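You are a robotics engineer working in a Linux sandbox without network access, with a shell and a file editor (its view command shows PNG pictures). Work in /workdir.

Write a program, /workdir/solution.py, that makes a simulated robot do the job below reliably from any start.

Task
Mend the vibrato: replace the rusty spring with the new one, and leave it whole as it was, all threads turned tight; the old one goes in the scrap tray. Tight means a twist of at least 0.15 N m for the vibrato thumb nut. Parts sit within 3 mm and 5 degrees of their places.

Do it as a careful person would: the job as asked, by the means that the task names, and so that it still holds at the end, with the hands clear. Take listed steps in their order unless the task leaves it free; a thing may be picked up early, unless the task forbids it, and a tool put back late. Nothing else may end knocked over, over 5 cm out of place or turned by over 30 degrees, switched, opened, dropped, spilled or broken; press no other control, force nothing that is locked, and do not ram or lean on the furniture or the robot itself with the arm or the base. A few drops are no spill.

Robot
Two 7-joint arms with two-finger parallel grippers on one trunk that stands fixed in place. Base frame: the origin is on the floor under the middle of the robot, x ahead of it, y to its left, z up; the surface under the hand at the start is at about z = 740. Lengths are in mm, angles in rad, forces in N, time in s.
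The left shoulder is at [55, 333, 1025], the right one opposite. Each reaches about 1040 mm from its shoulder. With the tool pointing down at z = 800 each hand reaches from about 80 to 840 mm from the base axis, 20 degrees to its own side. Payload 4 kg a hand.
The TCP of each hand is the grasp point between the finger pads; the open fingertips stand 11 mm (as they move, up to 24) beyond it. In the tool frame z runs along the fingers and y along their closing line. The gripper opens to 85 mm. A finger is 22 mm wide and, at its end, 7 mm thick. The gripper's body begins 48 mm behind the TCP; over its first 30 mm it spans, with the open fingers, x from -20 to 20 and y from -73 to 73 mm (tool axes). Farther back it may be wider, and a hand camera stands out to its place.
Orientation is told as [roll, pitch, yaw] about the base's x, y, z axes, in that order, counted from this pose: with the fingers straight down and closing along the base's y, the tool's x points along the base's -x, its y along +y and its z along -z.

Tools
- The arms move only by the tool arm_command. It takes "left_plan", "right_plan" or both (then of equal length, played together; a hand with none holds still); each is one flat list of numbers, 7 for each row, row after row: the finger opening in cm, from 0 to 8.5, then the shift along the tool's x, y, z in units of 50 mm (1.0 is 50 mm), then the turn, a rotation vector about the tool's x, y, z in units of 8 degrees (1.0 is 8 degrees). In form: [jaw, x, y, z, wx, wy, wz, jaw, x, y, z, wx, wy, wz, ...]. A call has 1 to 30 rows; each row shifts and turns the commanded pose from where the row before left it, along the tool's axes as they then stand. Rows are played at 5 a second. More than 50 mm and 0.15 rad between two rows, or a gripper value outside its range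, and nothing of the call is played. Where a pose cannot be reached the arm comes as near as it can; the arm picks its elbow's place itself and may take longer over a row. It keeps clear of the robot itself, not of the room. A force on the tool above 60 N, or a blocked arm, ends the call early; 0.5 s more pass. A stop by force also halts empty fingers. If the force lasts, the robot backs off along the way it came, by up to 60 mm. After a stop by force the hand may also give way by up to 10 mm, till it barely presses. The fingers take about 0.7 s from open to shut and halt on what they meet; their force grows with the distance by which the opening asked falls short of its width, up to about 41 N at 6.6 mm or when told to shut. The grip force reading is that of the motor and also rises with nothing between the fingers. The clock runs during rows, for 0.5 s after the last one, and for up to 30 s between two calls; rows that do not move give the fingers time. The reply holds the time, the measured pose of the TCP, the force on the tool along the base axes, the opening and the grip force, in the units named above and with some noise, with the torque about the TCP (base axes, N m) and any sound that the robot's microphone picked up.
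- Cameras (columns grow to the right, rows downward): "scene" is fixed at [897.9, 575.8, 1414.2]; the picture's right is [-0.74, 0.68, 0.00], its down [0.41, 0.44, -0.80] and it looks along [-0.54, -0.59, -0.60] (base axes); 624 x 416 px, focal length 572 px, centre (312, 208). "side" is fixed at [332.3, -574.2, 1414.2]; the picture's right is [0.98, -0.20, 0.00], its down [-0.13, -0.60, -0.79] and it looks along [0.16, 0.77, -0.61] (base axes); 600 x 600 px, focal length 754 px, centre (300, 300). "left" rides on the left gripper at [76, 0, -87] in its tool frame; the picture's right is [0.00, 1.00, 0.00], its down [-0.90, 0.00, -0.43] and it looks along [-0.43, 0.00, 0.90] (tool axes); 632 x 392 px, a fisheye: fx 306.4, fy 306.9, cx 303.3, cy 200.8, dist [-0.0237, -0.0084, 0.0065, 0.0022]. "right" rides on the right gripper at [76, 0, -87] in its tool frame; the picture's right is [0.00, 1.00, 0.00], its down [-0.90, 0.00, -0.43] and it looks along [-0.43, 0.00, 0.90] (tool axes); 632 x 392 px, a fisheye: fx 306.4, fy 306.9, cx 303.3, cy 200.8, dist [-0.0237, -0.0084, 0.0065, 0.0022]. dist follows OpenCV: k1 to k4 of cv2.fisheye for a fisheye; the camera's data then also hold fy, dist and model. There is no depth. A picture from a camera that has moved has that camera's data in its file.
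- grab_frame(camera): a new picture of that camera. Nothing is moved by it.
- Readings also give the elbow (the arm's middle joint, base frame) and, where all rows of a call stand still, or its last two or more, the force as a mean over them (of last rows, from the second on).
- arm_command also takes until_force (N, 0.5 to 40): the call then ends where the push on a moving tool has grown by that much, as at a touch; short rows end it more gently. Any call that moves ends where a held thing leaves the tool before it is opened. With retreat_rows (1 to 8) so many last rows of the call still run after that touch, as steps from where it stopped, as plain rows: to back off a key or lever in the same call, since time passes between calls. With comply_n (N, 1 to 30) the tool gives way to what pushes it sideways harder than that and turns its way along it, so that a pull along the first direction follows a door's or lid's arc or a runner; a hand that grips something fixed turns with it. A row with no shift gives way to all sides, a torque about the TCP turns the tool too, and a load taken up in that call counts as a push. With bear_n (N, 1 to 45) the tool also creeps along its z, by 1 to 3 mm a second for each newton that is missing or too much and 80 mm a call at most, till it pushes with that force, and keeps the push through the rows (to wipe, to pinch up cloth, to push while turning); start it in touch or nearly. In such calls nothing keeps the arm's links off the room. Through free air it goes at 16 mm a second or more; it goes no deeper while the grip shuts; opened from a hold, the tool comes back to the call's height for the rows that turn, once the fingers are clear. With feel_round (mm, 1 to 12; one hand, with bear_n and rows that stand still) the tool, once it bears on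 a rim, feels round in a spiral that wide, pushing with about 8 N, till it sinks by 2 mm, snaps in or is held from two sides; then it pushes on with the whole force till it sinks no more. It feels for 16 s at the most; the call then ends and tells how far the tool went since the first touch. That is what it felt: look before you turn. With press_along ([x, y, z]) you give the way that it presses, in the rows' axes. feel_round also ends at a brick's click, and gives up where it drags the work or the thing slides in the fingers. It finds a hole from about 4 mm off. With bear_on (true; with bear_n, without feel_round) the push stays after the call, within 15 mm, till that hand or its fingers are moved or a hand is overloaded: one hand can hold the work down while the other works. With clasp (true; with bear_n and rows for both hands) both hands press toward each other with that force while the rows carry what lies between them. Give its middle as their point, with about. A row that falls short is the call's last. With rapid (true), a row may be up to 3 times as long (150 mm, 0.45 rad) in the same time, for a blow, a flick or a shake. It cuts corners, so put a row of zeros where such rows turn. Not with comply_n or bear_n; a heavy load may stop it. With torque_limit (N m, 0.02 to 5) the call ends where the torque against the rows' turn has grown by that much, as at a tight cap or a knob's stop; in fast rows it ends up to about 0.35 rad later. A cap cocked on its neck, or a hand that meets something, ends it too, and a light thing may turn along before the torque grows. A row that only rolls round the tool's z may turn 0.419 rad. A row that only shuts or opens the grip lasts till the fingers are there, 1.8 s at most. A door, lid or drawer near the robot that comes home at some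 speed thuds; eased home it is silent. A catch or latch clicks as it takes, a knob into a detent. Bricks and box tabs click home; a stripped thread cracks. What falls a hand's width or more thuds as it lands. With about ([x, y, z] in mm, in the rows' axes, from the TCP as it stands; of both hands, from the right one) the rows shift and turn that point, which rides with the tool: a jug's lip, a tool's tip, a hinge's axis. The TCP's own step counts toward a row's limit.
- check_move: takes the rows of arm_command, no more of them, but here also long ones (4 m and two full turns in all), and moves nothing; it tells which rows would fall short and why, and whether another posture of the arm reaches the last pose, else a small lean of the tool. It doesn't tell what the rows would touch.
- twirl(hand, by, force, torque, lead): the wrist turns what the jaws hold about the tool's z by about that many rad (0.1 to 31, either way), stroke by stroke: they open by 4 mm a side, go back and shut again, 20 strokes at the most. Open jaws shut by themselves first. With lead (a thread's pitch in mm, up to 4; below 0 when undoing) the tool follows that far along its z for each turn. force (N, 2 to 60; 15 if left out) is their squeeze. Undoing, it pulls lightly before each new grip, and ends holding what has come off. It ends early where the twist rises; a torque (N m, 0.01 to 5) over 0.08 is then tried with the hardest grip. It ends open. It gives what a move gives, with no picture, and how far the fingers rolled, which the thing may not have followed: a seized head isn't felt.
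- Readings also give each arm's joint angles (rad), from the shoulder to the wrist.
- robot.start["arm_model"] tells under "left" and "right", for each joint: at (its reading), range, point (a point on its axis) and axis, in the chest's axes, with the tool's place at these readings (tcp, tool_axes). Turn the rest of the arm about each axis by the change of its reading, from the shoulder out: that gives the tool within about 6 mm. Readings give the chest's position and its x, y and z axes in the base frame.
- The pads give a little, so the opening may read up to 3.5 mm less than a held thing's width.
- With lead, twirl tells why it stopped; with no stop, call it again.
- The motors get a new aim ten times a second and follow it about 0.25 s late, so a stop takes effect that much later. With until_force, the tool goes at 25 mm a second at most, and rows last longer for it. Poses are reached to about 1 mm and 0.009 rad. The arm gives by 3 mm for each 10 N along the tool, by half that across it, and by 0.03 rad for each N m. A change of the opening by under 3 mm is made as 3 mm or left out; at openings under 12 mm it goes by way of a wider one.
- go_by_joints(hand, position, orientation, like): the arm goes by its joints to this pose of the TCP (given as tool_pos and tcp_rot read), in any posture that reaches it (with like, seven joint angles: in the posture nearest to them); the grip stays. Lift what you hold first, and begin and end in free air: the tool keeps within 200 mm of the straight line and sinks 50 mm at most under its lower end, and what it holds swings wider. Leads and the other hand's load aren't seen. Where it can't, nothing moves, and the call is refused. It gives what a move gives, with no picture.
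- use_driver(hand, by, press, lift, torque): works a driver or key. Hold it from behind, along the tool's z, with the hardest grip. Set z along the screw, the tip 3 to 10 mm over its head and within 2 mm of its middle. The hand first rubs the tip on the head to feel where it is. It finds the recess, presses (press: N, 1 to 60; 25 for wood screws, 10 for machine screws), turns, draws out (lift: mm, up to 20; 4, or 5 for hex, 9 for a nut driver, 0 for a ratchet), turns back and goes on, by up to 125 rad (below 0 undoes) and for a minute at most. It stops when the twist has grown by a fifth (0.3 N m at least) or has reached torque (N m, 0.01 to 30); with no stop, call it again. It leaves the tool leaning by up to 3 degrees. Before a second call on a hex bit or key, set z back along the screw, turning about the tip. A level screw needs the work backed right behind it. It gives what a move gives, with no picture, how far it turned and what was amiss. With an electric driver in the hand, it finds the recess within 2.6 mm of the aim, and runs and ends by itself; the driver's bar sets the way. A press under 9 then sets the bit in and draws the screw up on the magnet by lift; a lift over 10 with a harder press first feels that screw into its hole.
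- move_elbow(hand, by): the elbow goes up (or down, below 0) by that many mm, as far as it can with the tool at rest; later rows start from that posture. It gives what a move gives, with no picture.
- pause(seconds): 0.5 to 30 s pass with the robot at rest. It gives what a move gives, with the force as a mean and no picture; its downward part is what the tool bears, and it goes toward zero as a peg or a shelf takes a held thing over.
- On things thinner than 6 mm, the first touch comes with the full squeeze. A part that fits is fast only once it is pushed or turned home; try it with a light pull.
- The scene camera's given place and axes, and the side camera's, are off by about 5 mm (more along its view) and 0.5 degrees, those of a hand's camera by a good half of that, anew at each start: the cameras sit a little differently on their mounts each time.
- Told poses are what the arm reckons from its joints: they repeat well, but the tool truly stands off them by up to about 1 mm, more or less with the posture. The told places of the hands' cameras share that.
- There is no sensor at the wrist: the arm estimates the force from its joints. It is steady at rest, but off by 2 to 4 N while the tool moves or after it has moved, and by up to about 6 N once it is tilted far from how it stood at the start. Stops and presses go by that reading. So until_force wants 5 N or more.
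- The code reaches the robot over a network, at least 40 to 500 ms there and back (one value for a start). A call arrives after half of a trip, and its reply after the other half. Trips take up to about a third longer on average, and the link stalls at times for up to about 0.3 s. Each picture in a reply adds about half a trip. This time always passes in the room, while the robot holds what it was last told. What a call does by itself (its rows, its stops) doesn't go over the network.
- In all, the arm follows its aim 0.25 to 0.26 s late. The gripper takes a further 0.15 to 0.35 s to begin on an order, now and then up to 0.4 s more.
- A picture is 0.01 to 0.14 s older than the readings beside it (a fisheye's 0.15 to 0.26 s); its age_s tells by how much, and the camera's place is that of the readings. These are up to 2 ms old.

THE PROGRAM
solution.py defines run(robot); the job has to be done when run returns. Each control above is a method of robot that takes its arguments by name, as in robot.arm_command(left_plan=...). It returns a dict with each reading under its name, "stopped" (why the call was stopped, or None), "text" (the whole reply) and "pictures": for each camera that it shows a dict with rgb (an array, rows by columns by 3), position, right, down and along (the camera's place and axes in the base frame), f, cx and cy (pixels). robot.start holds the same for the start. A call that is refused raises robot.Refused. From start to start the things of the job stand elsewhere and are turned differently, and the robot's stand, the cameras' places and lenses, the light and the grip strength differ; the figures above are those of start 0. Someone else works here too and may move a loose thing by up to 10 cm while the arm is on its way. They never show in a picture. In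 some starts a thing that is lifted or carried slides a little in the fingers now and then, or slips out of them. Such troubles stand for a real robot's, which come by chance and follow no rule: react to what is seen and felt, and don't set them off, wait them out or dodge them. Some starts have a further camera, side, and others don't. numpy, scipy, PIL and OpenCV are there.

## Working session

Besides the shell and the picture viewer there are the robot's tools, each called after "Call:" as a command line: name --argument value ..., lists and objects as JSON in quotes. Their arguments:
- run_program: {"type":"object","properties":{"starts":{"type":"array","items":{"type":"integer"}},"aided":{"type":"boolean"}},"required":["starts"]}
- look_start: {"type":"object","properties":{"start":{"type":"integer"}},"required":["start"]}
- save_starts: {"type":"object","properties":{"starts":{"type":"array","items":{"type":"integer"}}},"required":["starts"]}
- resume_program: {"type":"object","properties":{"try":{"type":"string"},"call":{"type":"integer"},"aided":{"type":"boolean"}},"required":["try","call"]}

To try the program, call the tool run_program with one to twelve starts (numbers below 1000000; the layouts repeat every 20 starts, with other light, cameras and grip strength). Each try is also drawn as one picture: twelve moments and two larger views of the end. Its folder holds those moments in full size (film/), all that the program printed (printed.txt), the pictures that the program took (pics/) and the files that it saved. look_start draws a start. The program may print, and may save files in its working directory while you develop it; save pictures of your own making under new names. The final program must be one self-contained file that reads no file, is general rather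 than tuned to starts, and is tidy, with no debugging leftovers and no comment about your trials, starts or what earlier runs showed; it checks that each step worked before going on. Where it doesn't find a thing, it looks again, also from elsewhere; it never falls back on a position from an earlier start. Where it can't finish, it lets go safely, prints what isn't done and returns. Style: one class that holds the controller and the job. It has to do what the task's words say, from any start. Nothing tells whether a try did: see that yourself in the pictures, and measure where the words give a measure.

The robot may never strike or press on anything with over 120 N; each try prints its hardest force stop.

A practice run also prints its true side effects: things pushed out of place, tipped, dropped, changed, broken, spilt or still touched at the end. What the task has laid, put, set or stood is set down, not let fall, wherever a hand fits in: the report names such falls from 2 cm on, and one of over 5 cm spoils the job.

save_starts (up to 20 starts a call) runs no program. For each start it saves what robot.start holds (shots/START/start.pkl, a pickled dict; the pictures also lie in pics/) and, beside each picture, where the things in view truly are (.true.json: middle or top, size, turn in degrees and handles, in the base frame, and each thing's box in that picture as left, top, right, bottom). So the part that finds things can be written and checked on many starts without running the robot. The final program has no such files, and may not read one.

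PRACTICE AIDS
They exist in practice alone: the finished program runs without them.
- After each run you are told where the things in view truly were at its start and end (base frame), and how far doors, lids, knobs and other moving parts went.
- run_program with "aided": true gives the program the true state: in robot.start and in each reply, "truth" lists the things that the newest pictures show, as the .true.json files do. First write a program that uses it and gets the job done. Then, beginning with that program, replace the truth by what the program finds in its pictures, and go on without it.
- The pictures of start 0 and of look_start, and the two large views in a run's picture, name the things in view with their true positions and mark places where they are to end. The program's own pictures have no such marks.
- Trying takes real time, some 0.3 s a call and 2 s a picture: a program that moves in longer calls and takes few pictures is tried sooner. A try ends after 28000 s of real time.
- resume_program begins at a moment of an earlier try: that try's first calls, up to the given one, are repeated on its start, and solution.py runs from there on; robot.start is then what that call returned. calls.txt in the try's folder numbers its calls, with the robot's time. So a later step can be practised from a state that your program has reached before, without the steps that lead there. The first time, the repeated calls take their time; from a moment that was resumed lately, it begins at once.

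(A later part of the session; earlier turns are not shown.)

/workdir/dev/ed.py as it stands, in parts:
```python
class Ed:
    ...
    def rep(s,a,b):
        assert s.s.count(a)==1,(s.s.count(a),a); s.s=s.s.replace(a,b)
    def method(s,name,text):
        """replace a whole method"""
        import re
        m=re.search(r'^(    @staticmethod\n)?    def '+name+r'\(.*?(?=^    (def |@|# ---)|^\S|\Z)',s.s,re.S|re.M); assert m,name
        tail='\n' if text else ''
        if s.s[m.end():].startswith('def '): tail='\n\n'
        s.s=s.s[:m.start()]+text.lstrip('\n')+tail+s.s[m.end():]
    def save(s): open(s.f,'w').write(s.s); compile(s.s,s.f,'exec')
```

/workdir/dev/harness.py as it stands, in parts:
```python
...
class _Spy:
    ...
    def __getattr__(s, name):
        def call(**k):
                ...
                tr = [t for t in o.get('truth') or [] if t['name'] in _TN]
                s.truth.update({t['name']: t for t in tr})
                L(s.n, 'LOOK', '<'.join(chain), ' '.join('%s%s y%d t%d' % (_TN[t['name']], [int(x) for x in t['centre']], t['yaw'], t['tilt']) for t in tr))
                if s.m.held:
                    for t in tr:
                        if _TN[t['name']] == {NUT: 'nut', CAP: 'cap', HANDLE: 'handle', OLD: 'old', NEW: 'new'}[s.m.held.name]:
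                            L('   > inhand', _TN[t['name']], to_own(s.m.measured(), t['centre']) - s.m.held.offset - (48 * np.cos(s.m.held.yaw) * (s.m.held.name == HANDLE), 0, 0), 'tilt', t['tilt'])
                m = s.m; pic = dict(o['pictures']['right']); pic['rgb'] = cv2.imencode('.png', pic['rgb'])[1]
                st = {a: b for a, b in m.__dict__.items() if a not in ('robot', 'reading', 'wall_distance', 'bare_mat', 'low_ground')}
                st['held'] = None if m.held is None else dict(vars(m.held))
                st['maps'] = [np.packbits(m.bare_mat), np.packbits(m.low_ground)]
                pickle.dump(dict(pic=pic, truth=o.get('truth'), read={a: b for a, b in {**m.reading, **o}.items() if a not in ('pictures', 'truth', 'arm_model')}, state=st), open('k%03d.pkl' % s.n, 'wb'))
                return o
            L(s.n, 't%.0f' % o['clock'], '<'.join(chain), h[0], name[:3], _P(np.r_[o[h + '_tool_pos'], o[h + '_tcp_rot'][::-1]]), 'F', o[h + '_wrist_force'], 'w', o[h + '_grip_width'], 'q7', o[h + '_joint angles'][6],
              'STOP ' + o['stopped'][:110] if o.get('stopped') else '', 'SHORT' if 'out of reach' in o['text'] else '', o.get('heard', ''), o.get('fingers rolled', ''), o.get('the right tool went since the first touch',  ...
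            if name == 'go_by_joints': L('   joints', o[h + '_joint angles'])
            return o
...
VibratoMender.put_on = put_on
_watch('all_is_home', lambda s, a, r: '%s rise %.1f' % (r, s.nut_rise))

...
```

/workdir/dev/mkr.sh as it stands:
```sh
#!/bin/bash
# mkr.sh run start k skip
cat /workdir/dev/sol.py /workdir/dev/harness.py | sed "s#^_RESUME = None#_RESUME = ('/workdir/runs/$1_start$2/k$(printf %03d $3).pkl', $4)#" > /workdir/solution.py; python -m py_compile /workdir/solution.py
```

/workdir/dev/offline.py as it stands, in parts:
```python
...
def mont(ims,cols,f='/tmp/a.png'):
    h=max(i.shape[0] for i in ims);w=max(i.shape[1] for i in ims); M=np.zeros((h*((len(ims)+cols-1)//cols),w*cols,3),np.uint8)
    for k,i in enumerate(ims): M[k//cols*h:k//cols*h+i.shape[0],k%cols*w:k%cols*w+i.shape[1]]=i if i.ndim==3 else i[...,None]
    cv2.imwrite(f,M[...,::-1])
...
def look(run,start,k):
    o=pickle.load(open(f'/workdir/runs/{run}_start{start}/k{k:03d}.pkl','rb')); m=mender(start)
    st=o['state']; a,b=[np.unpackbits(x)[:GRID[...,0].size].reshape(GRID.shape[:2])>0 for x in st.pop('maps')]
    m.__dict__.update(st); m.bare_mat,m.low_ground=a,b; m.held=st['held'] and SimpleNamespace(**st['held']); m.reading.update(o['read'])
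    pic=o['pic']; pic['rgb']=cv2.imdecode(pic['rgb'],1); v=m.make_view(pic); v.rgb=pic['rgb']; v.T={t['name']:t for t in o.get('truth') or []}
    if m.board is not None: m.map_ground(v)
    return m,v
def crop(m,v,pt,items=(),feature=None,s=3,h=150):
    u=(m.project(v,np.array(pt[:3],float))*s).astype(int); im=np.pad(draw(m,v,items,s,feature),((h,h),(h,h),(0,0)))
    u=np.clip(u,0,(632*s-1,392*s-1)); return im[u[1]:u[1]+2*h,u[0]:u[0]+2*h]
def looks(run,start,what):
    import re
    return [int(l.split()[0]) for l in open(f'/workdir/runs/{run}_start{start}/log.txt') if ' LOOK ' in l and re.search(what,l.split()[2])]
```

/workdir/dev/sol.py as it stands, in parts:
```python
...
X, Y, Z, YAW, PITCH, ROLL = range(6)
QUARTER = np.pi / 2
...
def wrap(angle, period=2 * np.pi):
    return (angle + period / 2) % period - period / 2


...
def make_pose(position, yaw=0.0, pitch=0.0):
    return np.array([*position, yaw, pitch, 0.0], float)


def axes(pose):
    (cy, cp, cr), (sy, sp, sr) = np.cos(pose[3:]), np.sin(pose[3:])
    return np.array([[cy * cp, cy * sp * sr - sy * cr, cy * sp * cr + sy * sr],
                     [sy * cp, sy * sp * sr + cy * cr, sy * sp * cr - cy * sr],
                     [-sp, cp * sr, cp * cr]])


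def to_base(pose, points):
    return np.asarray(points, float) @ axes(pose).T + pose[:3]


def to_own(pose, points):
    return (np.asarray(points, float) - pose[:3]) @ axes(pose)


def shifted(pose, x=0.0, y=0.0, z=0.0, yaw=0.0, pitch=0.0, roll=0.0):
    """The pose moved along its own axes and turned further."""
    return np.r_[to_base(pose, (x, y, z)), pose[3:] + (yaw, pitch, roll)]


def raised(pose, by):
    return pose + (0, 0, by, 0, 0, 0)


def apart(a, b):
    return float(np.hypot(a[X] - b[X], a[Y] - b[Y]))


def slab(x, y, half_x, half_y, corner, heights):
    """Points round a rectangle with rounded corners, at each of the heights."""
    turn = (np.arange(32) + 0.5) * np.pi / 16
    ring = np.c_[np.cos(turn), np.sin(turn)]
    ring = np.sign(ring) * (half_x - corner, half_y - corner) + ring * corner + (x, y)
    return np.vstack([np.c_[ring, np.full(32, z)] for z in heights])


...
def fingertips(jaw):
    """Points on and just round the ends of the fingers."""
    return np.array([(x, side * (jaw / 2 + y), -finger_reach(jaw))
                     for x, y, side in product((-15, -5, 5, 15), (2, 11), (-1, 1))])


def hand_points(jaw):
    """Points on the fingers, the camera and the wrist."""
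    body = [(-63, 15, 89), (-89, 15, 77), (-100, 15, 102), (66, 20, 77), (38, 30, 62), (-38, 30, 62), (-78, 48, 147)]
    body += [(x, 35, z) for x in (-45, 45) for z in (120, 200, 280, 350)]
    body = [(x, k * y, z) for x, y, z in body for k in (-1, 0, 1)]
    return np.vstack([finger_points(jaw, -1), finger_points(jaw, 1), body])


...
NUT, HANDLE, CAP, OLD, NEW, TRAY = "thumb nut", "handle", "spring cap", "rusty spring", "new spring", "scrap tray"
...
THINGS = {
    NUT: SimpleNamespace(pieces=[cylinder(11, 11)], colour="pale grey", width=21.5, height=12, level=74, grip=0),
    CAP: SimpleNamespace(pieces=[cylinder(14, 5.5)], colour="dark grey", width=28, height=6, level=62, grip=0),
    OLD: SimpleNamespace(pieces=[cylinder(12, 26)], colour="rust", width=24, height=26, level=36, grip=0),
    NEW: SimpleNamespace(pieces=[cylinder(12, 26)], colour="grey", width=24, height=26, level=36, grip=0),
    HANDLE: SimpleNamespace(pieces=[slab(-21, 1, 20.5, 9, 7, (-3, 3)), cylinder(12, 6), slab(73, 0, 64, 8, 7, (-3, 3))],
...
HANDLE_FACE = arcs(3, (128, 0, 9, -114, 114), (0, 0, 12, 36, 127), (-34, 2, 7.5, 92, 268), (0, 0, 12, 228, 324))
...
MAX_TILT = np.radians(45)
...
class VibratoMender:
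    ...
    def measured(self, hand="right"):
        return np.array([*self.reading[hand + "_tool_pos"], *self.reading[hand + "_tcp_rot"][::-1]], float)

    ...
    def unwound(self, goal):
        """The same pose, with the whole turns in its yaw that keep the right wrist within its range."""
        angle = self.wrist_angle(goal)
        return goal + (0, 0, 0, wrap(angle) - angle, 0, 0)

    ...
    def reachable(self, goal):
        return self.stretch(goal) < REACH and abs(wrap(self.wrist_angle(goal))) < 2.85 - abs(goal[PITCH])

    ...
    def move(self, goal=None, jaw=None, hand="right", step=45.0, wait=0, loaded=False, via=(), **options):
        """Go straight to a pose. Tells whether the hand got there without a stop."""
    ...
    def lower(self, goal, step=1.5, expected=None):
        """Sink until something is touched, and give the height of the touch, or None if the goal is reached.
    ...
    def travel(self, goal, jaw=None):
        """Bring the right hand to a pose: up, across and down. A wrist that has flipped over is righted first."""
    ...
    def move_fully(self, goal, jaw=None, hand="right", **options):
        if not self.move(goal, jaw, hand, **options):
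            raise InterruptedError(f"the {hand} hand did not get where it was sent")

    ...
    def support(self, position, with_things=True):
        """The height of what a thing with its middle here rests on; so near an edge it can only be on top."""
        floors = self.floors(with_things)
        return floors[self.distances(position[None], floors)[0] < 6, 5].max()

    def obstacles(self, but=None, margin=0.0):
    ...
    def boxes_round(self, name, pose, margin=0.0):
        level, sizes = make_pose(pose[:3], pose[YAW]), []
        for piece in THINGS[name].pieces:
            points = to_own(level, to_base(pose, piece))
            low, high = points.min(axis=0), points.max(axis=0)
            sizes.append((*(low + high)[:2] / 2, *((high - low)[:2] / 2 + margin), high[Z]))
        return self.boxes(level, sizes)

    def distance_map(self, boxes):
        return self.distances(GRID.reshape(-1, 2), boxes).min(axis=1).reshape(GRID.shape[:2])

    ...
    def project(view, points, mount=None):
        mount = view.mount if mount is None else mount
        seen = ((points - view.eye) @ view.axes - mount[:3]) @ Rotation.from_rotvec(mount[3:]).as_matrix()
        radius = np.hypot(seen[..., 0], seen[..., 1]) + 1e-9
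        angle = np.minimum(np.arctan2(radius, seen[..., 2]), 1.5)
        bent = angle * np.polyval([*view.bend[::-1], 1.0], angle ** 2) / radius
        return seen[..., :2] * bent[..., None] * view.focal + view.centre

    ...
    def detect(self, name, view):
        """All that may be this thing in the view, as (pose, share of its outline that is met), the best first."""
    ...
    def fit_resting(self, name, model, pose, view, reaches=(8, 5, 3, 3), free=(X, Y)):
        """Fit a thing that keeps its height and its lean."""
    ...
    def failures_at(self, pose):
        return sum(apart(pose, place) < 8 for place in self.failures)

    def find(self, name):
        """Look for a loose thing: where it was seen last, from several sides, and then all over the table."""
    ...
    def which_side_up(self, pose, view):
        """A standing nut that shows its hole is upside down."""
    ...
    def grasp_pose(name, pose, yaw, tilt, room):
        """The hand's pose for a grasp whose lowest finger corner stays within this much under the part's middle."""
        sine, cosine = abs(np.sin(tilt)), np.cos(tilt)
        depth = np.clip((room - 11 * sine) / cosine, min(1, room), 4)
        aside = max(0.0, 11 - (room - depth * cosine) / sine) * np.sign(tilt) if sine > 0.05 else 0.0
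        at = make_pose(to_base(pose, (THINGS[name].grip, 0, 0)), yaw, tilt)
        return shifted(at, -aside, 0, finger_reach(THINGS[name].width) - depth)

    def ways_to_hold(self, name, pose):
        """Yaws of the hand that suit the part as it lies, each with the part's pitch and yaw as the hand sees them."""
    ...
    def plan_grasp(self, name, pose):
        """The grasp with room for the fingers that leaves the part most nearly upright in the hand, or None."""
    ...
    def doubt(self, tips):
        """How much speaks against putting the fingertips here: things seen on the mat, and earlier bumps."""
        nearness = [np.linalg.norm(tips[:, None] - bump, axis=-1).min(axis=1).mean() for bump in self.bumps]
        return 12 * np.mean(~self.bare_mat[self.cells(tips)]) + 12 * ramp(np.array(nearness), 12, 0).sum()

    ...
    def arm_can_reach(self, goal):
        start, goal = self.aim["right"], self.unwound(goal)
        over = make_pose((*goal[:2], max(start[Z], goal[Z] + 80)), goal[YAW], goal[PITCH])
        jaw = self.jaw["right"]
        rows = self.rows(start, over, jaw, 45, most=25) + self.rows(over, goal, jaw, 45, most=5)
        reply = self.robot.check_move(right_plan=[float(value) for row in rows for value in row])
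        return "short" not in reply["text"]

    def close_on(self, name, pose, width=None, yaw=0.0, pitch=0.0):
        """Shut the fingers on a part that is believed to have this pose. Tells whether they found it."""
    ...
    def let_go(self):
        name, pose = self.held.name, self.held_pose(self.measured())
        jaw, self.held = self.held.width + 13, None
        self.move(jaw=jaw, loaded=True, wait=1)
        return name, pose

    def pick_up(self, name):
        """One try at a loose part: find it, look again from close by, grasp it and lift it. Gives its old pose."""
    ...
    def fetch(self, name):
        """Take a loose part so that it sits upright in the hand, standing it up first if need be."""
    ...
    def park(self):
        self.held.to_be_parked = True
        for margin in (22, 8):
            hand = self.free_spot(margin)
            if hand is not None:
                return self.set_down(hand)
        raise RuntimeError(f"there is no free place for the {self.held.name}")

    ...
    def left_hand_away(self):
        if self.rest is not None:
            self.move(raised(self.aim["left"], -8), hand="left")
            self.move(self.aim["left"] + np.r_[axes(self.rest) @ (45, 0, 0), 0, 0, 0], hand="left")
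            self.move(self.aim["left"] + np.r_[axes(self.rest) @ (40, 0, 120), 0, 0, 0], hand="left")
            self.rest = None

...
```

Call:
resume_program --try "029_start2014" --call 82 --aided true

```text
start 2014: the program crashed; ended at 182 s after 1 calls; force stops 0; side effects: none; picture: runs/030_start2014/film.png
truly, at the start (base frame, mm): spring middle [486.0, -210.0, 766.0], turned 123.0 degrees; spring cap middle [470.0, 5.0, 818.0], turned -90.0 degrees; vibrato handle middle [470.0, 53.0, 824.0], turned -90.0 degrees; vibrato thumb nut middle [470.0, 5.0, 833.0], turned -90.0 degrees; rusty spring middle [470.0, 5.0, 802.0], turned -90.0 degrees; scrap tray top [401.0, -200.0, 757.0], turned -90.0 degrees; spring vibrato middle [496.0, 10.0, 793.0], turned -90.0 degrees; vibrato work board middle [476.0, 35.0, 750.0], turned -90.0 degrees; red scrap dish middle [401.0, -200.0, 766.0], turned -90.0 degrees; vibrato leaflet middle [787.0, -127.0, 873.0], turned -97.0 degrees; flannel middle [765.0, 334.0, 760.0], its own corners [[760.0, 436.0, 741.0], [699.0, 326.0, 742.0], [770.0, 210.0, 754.0], [835.0, 430.0, 741.0]], 30% lying open
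truly, at the end (base frame, mm): spring middle [486.0, -210.0, 766.0], turned 123.0 degrees; spring cap middle [469.0, 5.0, 818.0], turned -90.0 degrees; vibrato handle middle [411.0, 79.0, 756.0], turned -94.0 degrees; vibrato thumb nut middle [379.0, -55.0, 759.0], turned -66.0 degrees; rusty spring middle [469.0, 5.0, 802.0], turned -89.0 degrees; scrap tray top [401.0, -200.0, 757.0], turned -90.0 degrees; vibrato work board middle [476.0, 35.0, 750.0], turned -90.0 degrees; spring vibrato middle [495.0, 10.0, 793.0], turned -89.0 degrees; red scrap dish middle [401.0, -200.0, 766.0], turned -90.0 degrees; flannel middle [765.0, 334.0, 760.0], its own corners [[760.0, 436.0, 741.0], [699.0, 326.0, 742.0], [770.0, 210.0, 754.0], [835.0, 430.0, 741.0]], 30% lying open; vibrato leaflet middle [787.0, -127.0, 873.0], turned -97.0 degrees
Traceback (most recent call last):
  File "solution.py", line 1521, in run
    if _RESUME: spy, m = _resume(robot)
                         ~~~~~~~^^^^^^^
  File "solution.py", line 1516, in _resume
    if not m.held: m.look()
                   ~~~~~~^^
  File "solution.py", line 524, in look
    self.reading.update(self.robot.grab_frame(camera="right"))
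                        ~~~~~~~~~~~~~~~~~~~~~^^^^^^^^^^^^^^^^
  File "solution.py", line 1457, in call
    pickle.dump(dict(pic=pic, truth=o.get('truth'), read={a: b for a, b in {**m.reading, **o}.items() if a not in ('pictures', 'truth', 'arm_model')}, state=st), open('k%03d.pkl' % s.n, 'wb'))
    ~~~~~~~~~~~^^^^^^^^^^^^^^^^^^^^^^^^^^^^^^^^^^^^^^^^^^^^^^^^^^^^^^^^^^^^^^^^^^^^^^^^^^^^^^^^^^^^^^^^^^^^^^^^^^^^^^^^^^^^^^^^^^^^^^^^^^^^^^^^^^^^^^^^^^^^^^^^^^^^^^^^^^^^^^^^^^^^^^^^^^^^^^^^^
AttributeError: Can't get local object '_resume.<locals>.skipping'
```

```bash
cd /workdir/dev; sed -i "s/if a not in ('robot', 'reading', 'wall_distance', 'bare_mat', 'low_ground')}/if a not in ('robot', 'reading', 'wall_distance', 'bare_mat', 'low_ground', 'insist')}/" harness.py; ./mkr.sh 029 2014 82 3
```

```text
(no output)
```

Call:
resume_program --try "029_start2014" --call 82 --aided true

```text
start 2014: the program ran to its end; ended at 339 s after 103 calls; force stops 0; side effects: none; picture: runs/031_start2014/film.png
truly, at the start (base frame, mm): spring middle [486.0, -210.0, 766.0], turned 123.0 degrees; spring cap middle [470.0, 5.0, 818.0], turned -90.0 degrees; vibrato handle middle [470.0, 53.0, 824.0], turned -90.0 degrees; vibrato thumb nut middle [470.0, 5.0, 833.0], turned -90.0 degrees; rusty spring middle [470.0, 5.0, 802.0], turned -90.0 degrees; scrap tray top [401.0, -200.0, 757.0], turned -90.0 degrees; spring vibrato middle [496.0, 10.0, 793.0], turned -90.0 degrees; vibrato work board middle [476.0, 35.0, 750.0], turned -90.0 degrees; red scrap dish middle [401.0, -200.0, 766.0], turned -90.0 degrees; vibrato leaflet middle [787.0, -127.0, 873.0], turned -97.0 degrees; flannel middle [765.0, 334.0, 760.0], its own corners [[760.0, 436.0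, 741.0], [699.0, 326.0, 742.0], [770.0, 210.0, 754.0], [835.0, 430.0, 741.0]], 30% lying open
truly, at the end (base frame, mm): spring middle [486.0, -210.0, 766.0], turned 123.0 degrees; spring cap middle [469.0, 5.0, 818.0], turned -90.0 degrees; vibrato handle middle [410.0, 79.0, 756.0], turned -94.0 degrees; vibrato thumb nut middle [379.0, -55.0, 759.0], turned -66.0 degrees; rusty spring middle [469.0, 5.0, 802.0], turned -89.0 degrees; scrap tray top [401.0, -200.0, 757.0], turned -90.0 degrees; spring vibrato middle [494.0, 10.0, 793.0], turned -89.0 degrees; vibrato work board middle [476.0, 35.0, 750.0], turned -90.0 degrees; red scrap dish middle [401.0, -200.0, 766.0], turned -90.0 degrees; flannel middle [765.0, 334.0, 760.0], its own corners [[760.0, 436.0, 741.0], [699.0, 326.0, 742.0], [770.0, 210.0, 754.0], [835.0, 430.0, 741.0]], 30% lying open
Trying again: there was no room to grasp the handle.
Trying again: there was no room to grasp the handle.
Trying again: there was no room to grasp the handle.
Trying again: there was no room to grasp the handle.
Trying again: there was no room to grasp the handle.
Trying again: there was no room to grasp the handle.
Trying again: there was no room to grasp the handle.
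Trying again: there was no room to grasp the handle.
Trying again: there was no room to grasp the handle.
Trying again: there was no room to grasp the handle.
Trying again: there was no room to grasp the handle.
Trying again: there was no room to grasp the handle.
Trying again: there was no room to grasp the handle.
Trying again: there was no room to grasp the handle.
Stopped: too many tries went wrong. Not done: take off the handle; take off the spring cap; put the rusty spring in the scrap tray; put on the new spring; put the spring cap back; put the handle back; screw the thumb nut on; tighten the thumb nut; leave the handle and the nut home.
```

```bash
cd /workdir/dev; head -48 ../runs/031_start2014/log.txt | sed 's/ new\[.*\(handle\[[^t]*t[0-9]*\).*/ \1/' | cut -c1-250
```

```text
83 LOOK look<_resume<_run_code handle[411, 79, 756] y-94 t180
84 t183 travel<look_at<find r arm [414.7 87.2 878.8 | 90.6 -0.1 -0.2] F [-1.3, -0.6, -0.6] w 59.9 q7 -2.482     
85 LOOK look<look_at<find handle[411, 79, 756] y-94 t180
   > detect handle [406.3 31.2 756.6 | 86.5 0.0 0.0] 0.82
   > plan_grasp none
86 t184 left_hand_away<pick_up<fetch l arm [468.3 156.9 806.3 | 90.5 64.9 0.3] F [-0.3, -1.3, -2.0] w 0.0 q7 1.382     
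87 t185 left_hand_away<pick_up<fetch l arm [468.0 201.7 807.0 | 90.6 65.0 0.3] F [-1.3, -2.3, -1.6] w 0.0 q7 1.44     
88 t187 left_hand_away<pick_up<fetch l arm [467.7 241.6 926.7 | 90.5 64.8 0.2] F [-0.4, 0.1, -2.8] w 0.0 q7 1.365     
   > plan_grasp none
89 t188 travel<drag_clear<pick_up r arm [407.8 65.8 817.1 | 86.6 -0.1 -0.2] F [-1.2, -1.2, 0.6] w 0.0 q7 -2.529     
90 t189 travel<drag_clear<pick_up r arm [408.8 65.9 798.1 | 86.6 -0.1 -0.2] F [-1.3, -0.7, -0.4] w 0.0 q7 -2.527     
91 t193 lower<drag_clear<pick_up r arm [408.6 66.4 783.0 | 86.6 -0.1 -0.2] F [-0.3, 0.4, 0.2] w 0.0 q7 -2.525 STOP stopped in row 13 (right hand): the force on the tool changed by as much as was asked; the commanded pose now     
   > lower goal [408.4 66.2 779.9 | -273.5 0.0 0.0] touch 783.0
92 t195 drag_clear<pick_up<fetch r arm [388.6 67.2 777.1 | 86.4 -0.1 -0.5] F [5.2, -2.2, 7.2] w 0.0 q7 -2.56     
93 t196 drag_clear<pick_up<fetch r arm [383.1 67.2 812.2 | 86.5 0.0 -0.1] F [0.1, -0.4, -1.1] w 0.0 q7 -2.553     
!! InterruptedError bring there was no room to grasp the handle
94 t197 travel<look_at<find r arm [410.5 96.7 878.2 | 86.5 -0.1 0.4] F [-0.1, -0.4, -0.9] w 60.8 q7 -2.527     
95 LOOK look<look_at<find handle[411, 79, 756] y-94 t180
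   > detect handle [405.9 31.1 756.6 | 86.6 0.0 0.0] 0.82
   > plan_grasp none
   > plan_grasp none
96 t199 travel<drag_clear<pick_up r arm [407.5 66.1 813.1 | 86.6 0.0 0.6] F [-0.6, 0.0, -0.4] w 0.0 q7 -2.508     
97 t200 travel<drag_clear<pick_up r arm [407.8 66.6 797.8 | 86.6 0.1 0.6] F [-0.5, -0.6, -0.2] w 0.0 q7 -2.506     
98 t203 lower<drag_clear<pick_up r arm [407.5 66.7 783.0 | 86.6 0.0 0.6] F [-1.5, -1.4, 5.0] w 0.0 q7 -2.506     
   > lower goal [408.0 66.0 779.9 | 86.6 0.0 0.0] touch 783.0
99 t206 drag_clear<pick_up<fetch r arm [386.8 67.7 777.1 | 86.6 -0.1 0.0] F [4.6, -1.1, 5.7] w 0.0 q7 -2.539     
100 t207 drag_clear<pick_up<fetch r arm [382.3 67.6 813.2 | 86.6 0.0 0.5] F [-1.1, -0.2, -1.1] w 0.0 q7 -2.536     
!! InterruptedError bring there was no room to grasp the handle
101 t208 travel<look_at<find r arm [410.5 96.6 877.2 | 86.5 0.2 0.6] F [-1.4, -0.9, -0.1] w 59.9 q7 -2.52     
102 LOOK look<look_at<find handle[411, 79, 756] y-94 t180
   > detect handle [406.3 31.5 756.6 | 86.6 0.0 0.0] 0.82
   > plan_grasp none
   > plan_grasp none
103 t210 travel<drag_clear<pick_up r arm [407.8 67.2 813.8 | 86.5 0.3 0.6] F [-0.4, 0.1, -0.3] w 0.0 q7 -2.503     
104 t211 travel<drag_clear<pick_up r arm [408.2 66.5 798.4 | 86.5 0.3 0.6] F [-1.7, 0.1, 0.2] w 0.0 q7 -2.499     
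105 t214 lower<drag_clear<pick_up r arm [407.5 66.4 783.1 | 86.5 0.3 0.6] F [-0.1, -1.1, 1.0] w 0.0 q7 -2.498 STOP stopped in row 13 (right hand): the force on the tool changed by as much as was asked; the commanded pose now     
   > lower goal [408.3 66.4 779.9 | 86.6 0.0 0.0] touch 783.1
106 t217 drag_clear<pick_up<fetch r arm [386.9 68.2 776.9 | 86.4 0.0 0.1] F [4.4, -1.4, 5.2] w 0.0 q7 -2.532     
107 t218 drag_clear<pick_up<fetch r arm [382.9 68.6 813.4 | 86.4 0.1 0.5] F [0.3, -0.6, -2.2] w 0.0 q7 -2.527     
!! InterruptedError bring there was no room to grasp the handle
108 t219 travel<look_at<find r arm [409.8 96.7 877.1 | 86.9 0.3 0.2] F [-0.6, -0.6, -1.2] w 60.8 q7 -2.512     
109 LOOK look<look_at<find handle[411, 79, 756] y-94 t180
   > detect handle [406.5 31.2 756.6 | 86.6 0.0 0.0] 0.83
   > plan_grasp none
   > plan_grasp none
110 t221 travel<drag_clear<pick_up r arm [407.6 65.9 814.0 | 86.8 0.2 0.4] F [-0.7, -1.4, -0.9] w 0.0 q7 -2.492     
111 t222 travel<drag_clear<pick_up r arm [407.5 65.9 797.6 | 86.9 0.3 0.4] F [0.0, 0.6, -1.3] w 0.0 q7 -2.491     
112 t225 lower<drag_clear<pick_up r arm [408.0 66.2 783.1 | 86.9 0.2 0.4] F [-1.4, -0.4, 0.6] w 0.0 q7 -2.487 STOP stopped in row 13 (right hand): the force on the tool changed by as much as was asked; the commanded pose now     
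```

```bash
cd /workdir/dev; cat > t52.py <<'EOF'
from offline import *
ims=[]
def both(m,v,pose):
    model=m.model(HANDLE,v); out=[]
    for face in (HANDLE_FACE,(HANDLE_FACE*(1,-1,1))[::-1]):
        out.append(m.fit_resting(HANDLE,[(face,HANDLE)],pose,v,(5,3,3)))
    return out
for run,s,k in [('031',2014,85),('029',2014,86),('029',2012,looks('029',2012,'find')[-2])]:
    m,v=look(run,s,k); pose=m.detect(HANDLE,v)[0][0]; r=both(m,v,pose); print(s,k,[(p[:4],round(q,2)) for p,q in r])
    ims+=[crop(m,v,to_base(pose,(-10,0,0)),[],None,3,210),crop(m,v,to_base(pose,(-10,0,0)),[([HANDLE_FACE],r[0][0])],HANDLE,3,210)]
mont(ims[::2]+ims[1::2],3)
EOF
python t52.py
```

```text
2014 85 [(array([406.31,  31.23, 756.56,   1.51]), np.float64(0.82)), (array([406.27,  31.56, 756.56,   1.51]), np.float64(1.0))]
2014 86 [(array([406.51,  31.34, 756.56,   1.51]), np.float64(0.82)), (array([406.5 ,  31.43, 756.56,   1.51]), np.float64(0.99))]
2012 157 [(array([322.58,  44.22, 756.16,   1.56]), np.float64(1.0)), (array([322.43,  44.23, 756.16,   1.56]), np.float64(0.81))]
```

View /tmp/a.png

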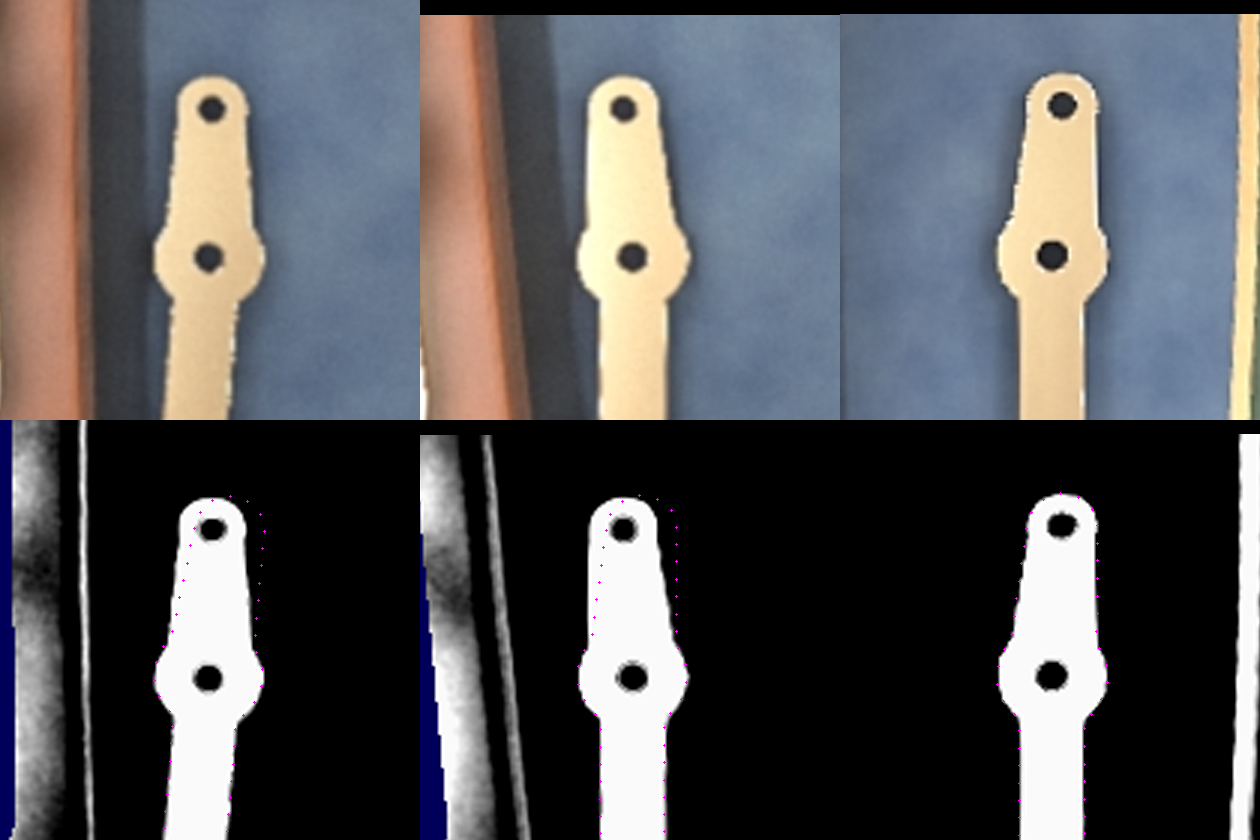

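```bash
cd /workdir/dev; cat ed.py; cat > /tmp/e1.py <<'EOF'
from ed import Ed
e=Ed()
e.method('plan_grasp','''    def plan_grasp(self, name, pose):
        """The grasp with room for the fingers that leaves the part most nearly upright in the hand, or None."""
        thing, boxes = THINGS[name], self.obstacles(but=name)
        middle, upright = to_base(pose, (thing.grip, 0, 0)), abs(np.sin(pose[PITCH])) < 0.5
        half = thing.height / 2 if upright and name != HANDLE else thing.width / 2
        room = max(min(middle[Z] - self.support(middle), half) - 1, 2.0)
        depths = {room, 2.0} if name == HANDLE else {room, 1.0, min(room, 3 - thing.height / 4)}
        shifts = product((0, 15, 30, -12, 60, 90, -68), (0,)) if name == HANDLE else product((0,), (0, 4, -4))
        plans = []
        for (yaw, pitch, turn), (along, aside) in product(self.ways_to_hold(name, pose), shifts):
            width = thing.height if abs(np.sin(turn)) > 0.5 else thing.width + abs(along) / 45
            tilts = {0.0} if turn else {0.0, np.clip(pitch, -0.4, MAX_TILT), 0.4}
            for tilt, depth, spare in product(tilts, depths, (14, 8)):
                hand = shifted(self.grasp_pose(name, shifted(pose, along), yaw, tilt, depth), aside)
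                if not self.reachable(hand) or not (upright or depth > 0):
                    continue
                gap = min(self.gap(to_base(raised(hand, lift), hand_points(width + spare)), boxes) for lift in (0, 20))
                lean = 0.0 if name == OLD and not tilt else abs(wrap(pitch - tilt)) + abs(turn)
                cost = (12 * lean + 4 * (lean > 0.05) - min(gap, 6) + (room - depth) / 4 + (14 - spare) / 3
                        + 6 * bool(along or aside) + abs(along) / 10
                        + 0.6 * abs(self.unwound(hand)[YAW] - self.aim["right"][YAW])
                        + self.doubt(to_base(hand, fingertips(width + spare))))
                if gap > 1:
                    plans.append(SimpleNamespace(cost=cost, hand=hand, jaw=width + spare, width=width,
                                                 yaw=turn, pitch=wrap(pitch - tilt)))
        for plan in sorted(plans, key=lambda plan: plan.cost)[:12]:
            if plan.hand[PITCH] == 0 or self.arm_can_reach(plan.hand):
                return plan
        return None
''')
e.method('drag_clear','')
e.method('which_side_up','''    def which_side_up(self, pose, view):
        """A standing nut that shows its hole is upside down."""
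        if pose[PITCH] == 0:
            rings = [self.project(view, to_base(pose, slab(0, 0, r, r, r, (6,)))) for r in (1.5, 7)]
            hole, face = np.median(cv2.remap(view.light, *cv2.split(np.float32(rings)), cv2.INTER_NEAREST), axis=1)
            if hole < 0.7 * face:
                return make_pose(pose[:3], pose[YAW], np.pi)
        return pose

    def lies_face_down(self, pose, view):
        """The handle's nose bends to one side, so its outline tells which face is up."""
        upright, mirrored = (self.fit_resting(HANDLE, [(face, HANDLE)], pose, view)[1]
                             for face in (HANDLE_FACE, HANDLE_FACE[::-1] * (1, -1, 1)))
        return mirrored > upright + 0.06
''')
e.method('pick_up','''    def pick_up(self, name):
        """One try at a loose part: find it, look again from close by, grasp it and lift it. Gives its old pose."""
        pose = self.find(name)
        plan = self.plan_grasp(name, pose)
        if plan is None and HANDLE not in self.stack:
            self.left_hand_away()
            plan = self.plan_grasp(name, pose)
        if plan is None:
            self.failures.append(pose)
            raise InterruptedError(f"there is no room to grasp the {name}")
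        self.travel(raised(plan.hand, THINGS[name].height / 2 + 22), plan.jaw)
        view = self.look()
        near, share = self.fit_resting(name, self.model(name, view), pose, view)
        if share < 0.45 or apart(near, pose) > 5:
            self.failures.append(pose)
            if self.failures_at(pose) < 2:
                raise InterruptedError(f"the {name} is not where it was a moment ago")
            near = pose
        hand = self.unwound(plan.hand)
        hand[:2] = to_base(near, to_own(pose, hand[:3]))[:2]
        hand[YAW] += wrap(near[YAW] - pose[YAW])
        self.move_fully(raised(hand, THINGS[name].height / 2 + 10))
        touch = self.lower(hand, step=2.5, expected=hand[Z] + 0.5)
        blocked = touch is not None and touch > hand[Z] + 3
        if blocked:
            self.bumps.append(to_base(hand, fingertips(plan.jaw)))
        if blocked or not self.close_on(name, near, plan.width, plan.yaw, plan.pitch):
            self.move(raised(self.aim["right"], 40))
            self.failures.append(pose)
            raise InterruptedError(f"the fingers missed the {name}")
        self.failures, self.bumps = [], []
        self.held.face_down = name == HANDLE and self.lies_face_down(near, view)
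        self.bare_mat |= (self.distance_map(self.boxes_round(name, near)) < 6) & (self.distance_map([self.board]) < -6)
        self.move_fully(raised(self.aim["right"], 12), step=6)
        return near
''')
e.method('fetch','''    def fetch(self, name):
        """Take a loose part so that it sits upright in the hand, standing it up or turning it over if need be."""
        for _ in range(6):
            on_the_ground = self.pick_up(name)[Z] < self.site[Z] + THINGS[name].width
            by_the_middle = name != HANDLE or abs(self.held.offset[X] + THINGS[name].grip) < 8
            if name == OLD or (on_the_ground and by_the_middle and abs(self.held.pitch) < 0.12 and not self.held.yaw):
                if not self.held.face_down:
                    return
                self.turn_over()
            self.park()
        raise RuntimeError(f"the {name} would not come upright")
''')
e.rep('''        self.held = SimpleNamespace(name=name, width=width, offset=offset, yaw=yaw, pitch=pitch, to_be_parked=False)
''','''        self.held = SimpleNamespace(name=name, width=width, offset=offset, yaw=yaw, pitch=pitch,
                                    face_down=False, to_be_parked=False)
''')
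e.rep('axes(self.rest) @ (40, 0, 120)','axes(self.rest) @ (70, 0, 120)')
e.rep('''    # ------------------------------------------------------ work at the stud
''','''    def roll_left_hand(self, jaw, back, angle):
        """Set the left fingers, draw the hand back along them, and roll it about them."""
        rows = [(0, 0)] * 5 + [(-back / 4 / 50, 0)] * 4 + [(0, np.degrees(angle) / 12 / 8)] * 12
        plan = [float(value) for z, turn in rows for value in (jaw / 10, 0, 0, z, 0, 0, turn)]
        self.reading.update(self.robot.arm_command(left_plan=plan))
        self.aim["left"], self.jaw["left"] = self.measured("left"), jaw

    def turn_over(self):
        """Turn the held handle onto its other face: the left hand takes it by the tail and rolls half a turn."""
        self.held.to_be_parked = True
        self.left_hand_away()
        away, rolled = self.aim["left"], 0.0
        left = shifted(raised(away, 40), z=-100)
        handle = shifted(shifted(left, pitch=-QUARTER), -112)
        self.travel(shifted(handle, *-self.held.offset))
        hand = self.aim["right"]
        try:
            self.move_fully(raised(away, 40), 40, "left")
            self.move_fully(left, hand="left", step=10, wait=1, until_force=15)
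            self.move(jaw=8, hand="left", loaded=True)
            if self.reading["left_grip_width"] < 12:
                raise InterruptedError("the left hand missed the handle")
            self.loose[HANDLE] = self.let_go()[1]
            self.move_fully(shifted(hand, z=30))
            rolled = np.copysign(np.pi, self.reading["left_joint angles"][6])
            self.roll_left_hand(8, 0, rolled)
            for deeper in (7, 16):
                self.move(shifted(hand, z=-deeper), step=5, until_force=10)
                if self.close_on(HANDLE, handle):
                    return
            raise InterruptedError("the handle was lost in turning it over")
        finally:
            self.roll_left_hand(40, 70, -rolled)
            self.move(away, 0, "left")

    # ------------------------------------------------------ work at the stud
''')
e.save()
EOF
python - <<'EOF'
import sys; sys.path.insert(0,'.'); exec(open('/tmp/e1.py').read())
EOF
awk 'length>120' sol.py; grep -n -B3 -A6 "def arm_can_reach" sol.py
cat >> /tmp/h.txt <<'EOF'
EOF
sed -i "s/^_watch('all_is_home'/_watch('lies_face_down', lambda s, a, r: str(r))\n_watch('all_is_home'/" harness.py; ./mkr.sh 029 2014 82 3
```

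```text
class Ed:
    def __init__(s,f='/workdir/dev/sol.py'): s.f=f; s.s=open(f).read()
    def rep(s,a,b):
        assert s.s.count(a)==1,(s.s.count(a),a); s.s=s.s.replace(a,b)
    def method(s,name,text):
        """replace a whole method"""
        import re
        m=re.search(r'^(    @staticmethod\n)?    def '+name+r'\(.*?(?=^    (def |@|# ---)|^\S|\Z)',s.s,re.S|re.M); assert m,name
        tail='\n' if text else ''
        if s.s[m.end():].startswith('def '): tail='\n\n'
        s.s=s.s[:m.start()]+text.lstrip('\n')+tail+s.s[m.end():]
    def save(s): open(s.f,'w').write(s.s); compile(s.s,s.f,'exec')
949-        nearness = [np.linalg.norm(tips[:, None] - bump, axis=-1).min(axis=1).mean() for bump in self.bumps]
950-        return 12 * np.mean(~self.bare_mat[self.cells(tips)]) + 12 * ramp(np.array(nearness), 12, 0).sum()
951-
952:    def arm_can_reach(self, goal):
953-        start, goal = self.aim["right"], self.unwound(goal)
954-        over = make_pose((*goal[:2], max(start[Z], goal[Z] + 80)), goal[YAW], goal[PITCH])
955-        jaw = self.jaw["right"]
956-        rows = self.rows(start, over, jaw, 45, most=25) + self.rows(over, goal, jaw, 45, most=5)
957-        reply = self.robot.check_move(right_plan=[float(value) for row in rows for value in row])
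958-        return "short" not in reply["text"]
```

Call:
resume_program --try "029_start2014" --call 82 --aided true

```text
start 2014: the program ran to its end; ended at 657 s after 210 calls; force stops 0; side effects: none; picture: runs/032_start2014/film.png
truly, at the start (base frame, mm): spring middle [486.0, -210.0, 766.0], turned 123.0 degrees; spring cap middle [470.0, 5.0, 818.0], turned -90.0 degrees; vibrato handle middle [470.0, 53.0, 824.0], turned -90.0 degrees; vibrato thumb nut middle [470.0, 5.0, 833.0], turned -90.0 degrees; rusty spring middle [470.0, 5.0, 802.0], turned -90.0 degrees; scrap tray top [401.0, -200.0, 757.0], turned -90.0 degrees; spring vibrato middle [496.0, 10.0, 793.0], turned -90.0 degrees; vibrato work board middle [476.0, 35.0, 750.0], turned -90.0 degrees; red scrap dish middle [401.0, -200.0, 766.0], turned -90.0 degrees; vibrato leaflet middle [787.0, -127.0, 873.0], turned -97.0 degrees; flannel middle [765.0, 334.0, 760.0], its own corners [[760.0, 436.0, 741.0], [699.0, 326.0, 742.0], [770.0, 210.0, 754.0], [835.0, 430.0, 741.0]], 30% lying open
truly, at the end (base frame, mm): spring middle [464.0, 6.0, 802.0], turned 121.0 degrees; spring cap middle [465.0, 5.0, 818.0], turned -95.0 degrees; vibrato handle middle [465.0, 53.0, 824.0], turned -90.0 degrees; vibrato thumb nut middle [465.0, 5.0, 833.0], turned 170.0 degrees; rusty spring middle [400.0, -201.0, 770.0], turned -90.0 degrees; scrap tray top [401.0, -200.0, 757.0], turned -90.0 degrees; spring vibrato middle [491.0, 10.0, 793.0], turned -90.0 degrees; vibrato work board middle [476.0, 35.0, 750.0], turned -90.0 degrees; red scrap dish middle [401.0, -200.0, 766.0], turned -90.0 degrees; flannel middle [765.0, 334.0, 760.0], its own corners [[760.0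, 436.0, 741.0], [699.0, 326.0, 742.0], [770.0, 210.0, 754.0], [835.0, 430.0, 741.0]], 30% lying open; vibrato leaflet middle [787.0, -127.0, 873.0], turned -97.0 degrees
Trying again: the tray is not where it was.
The vibrato is mended.
```

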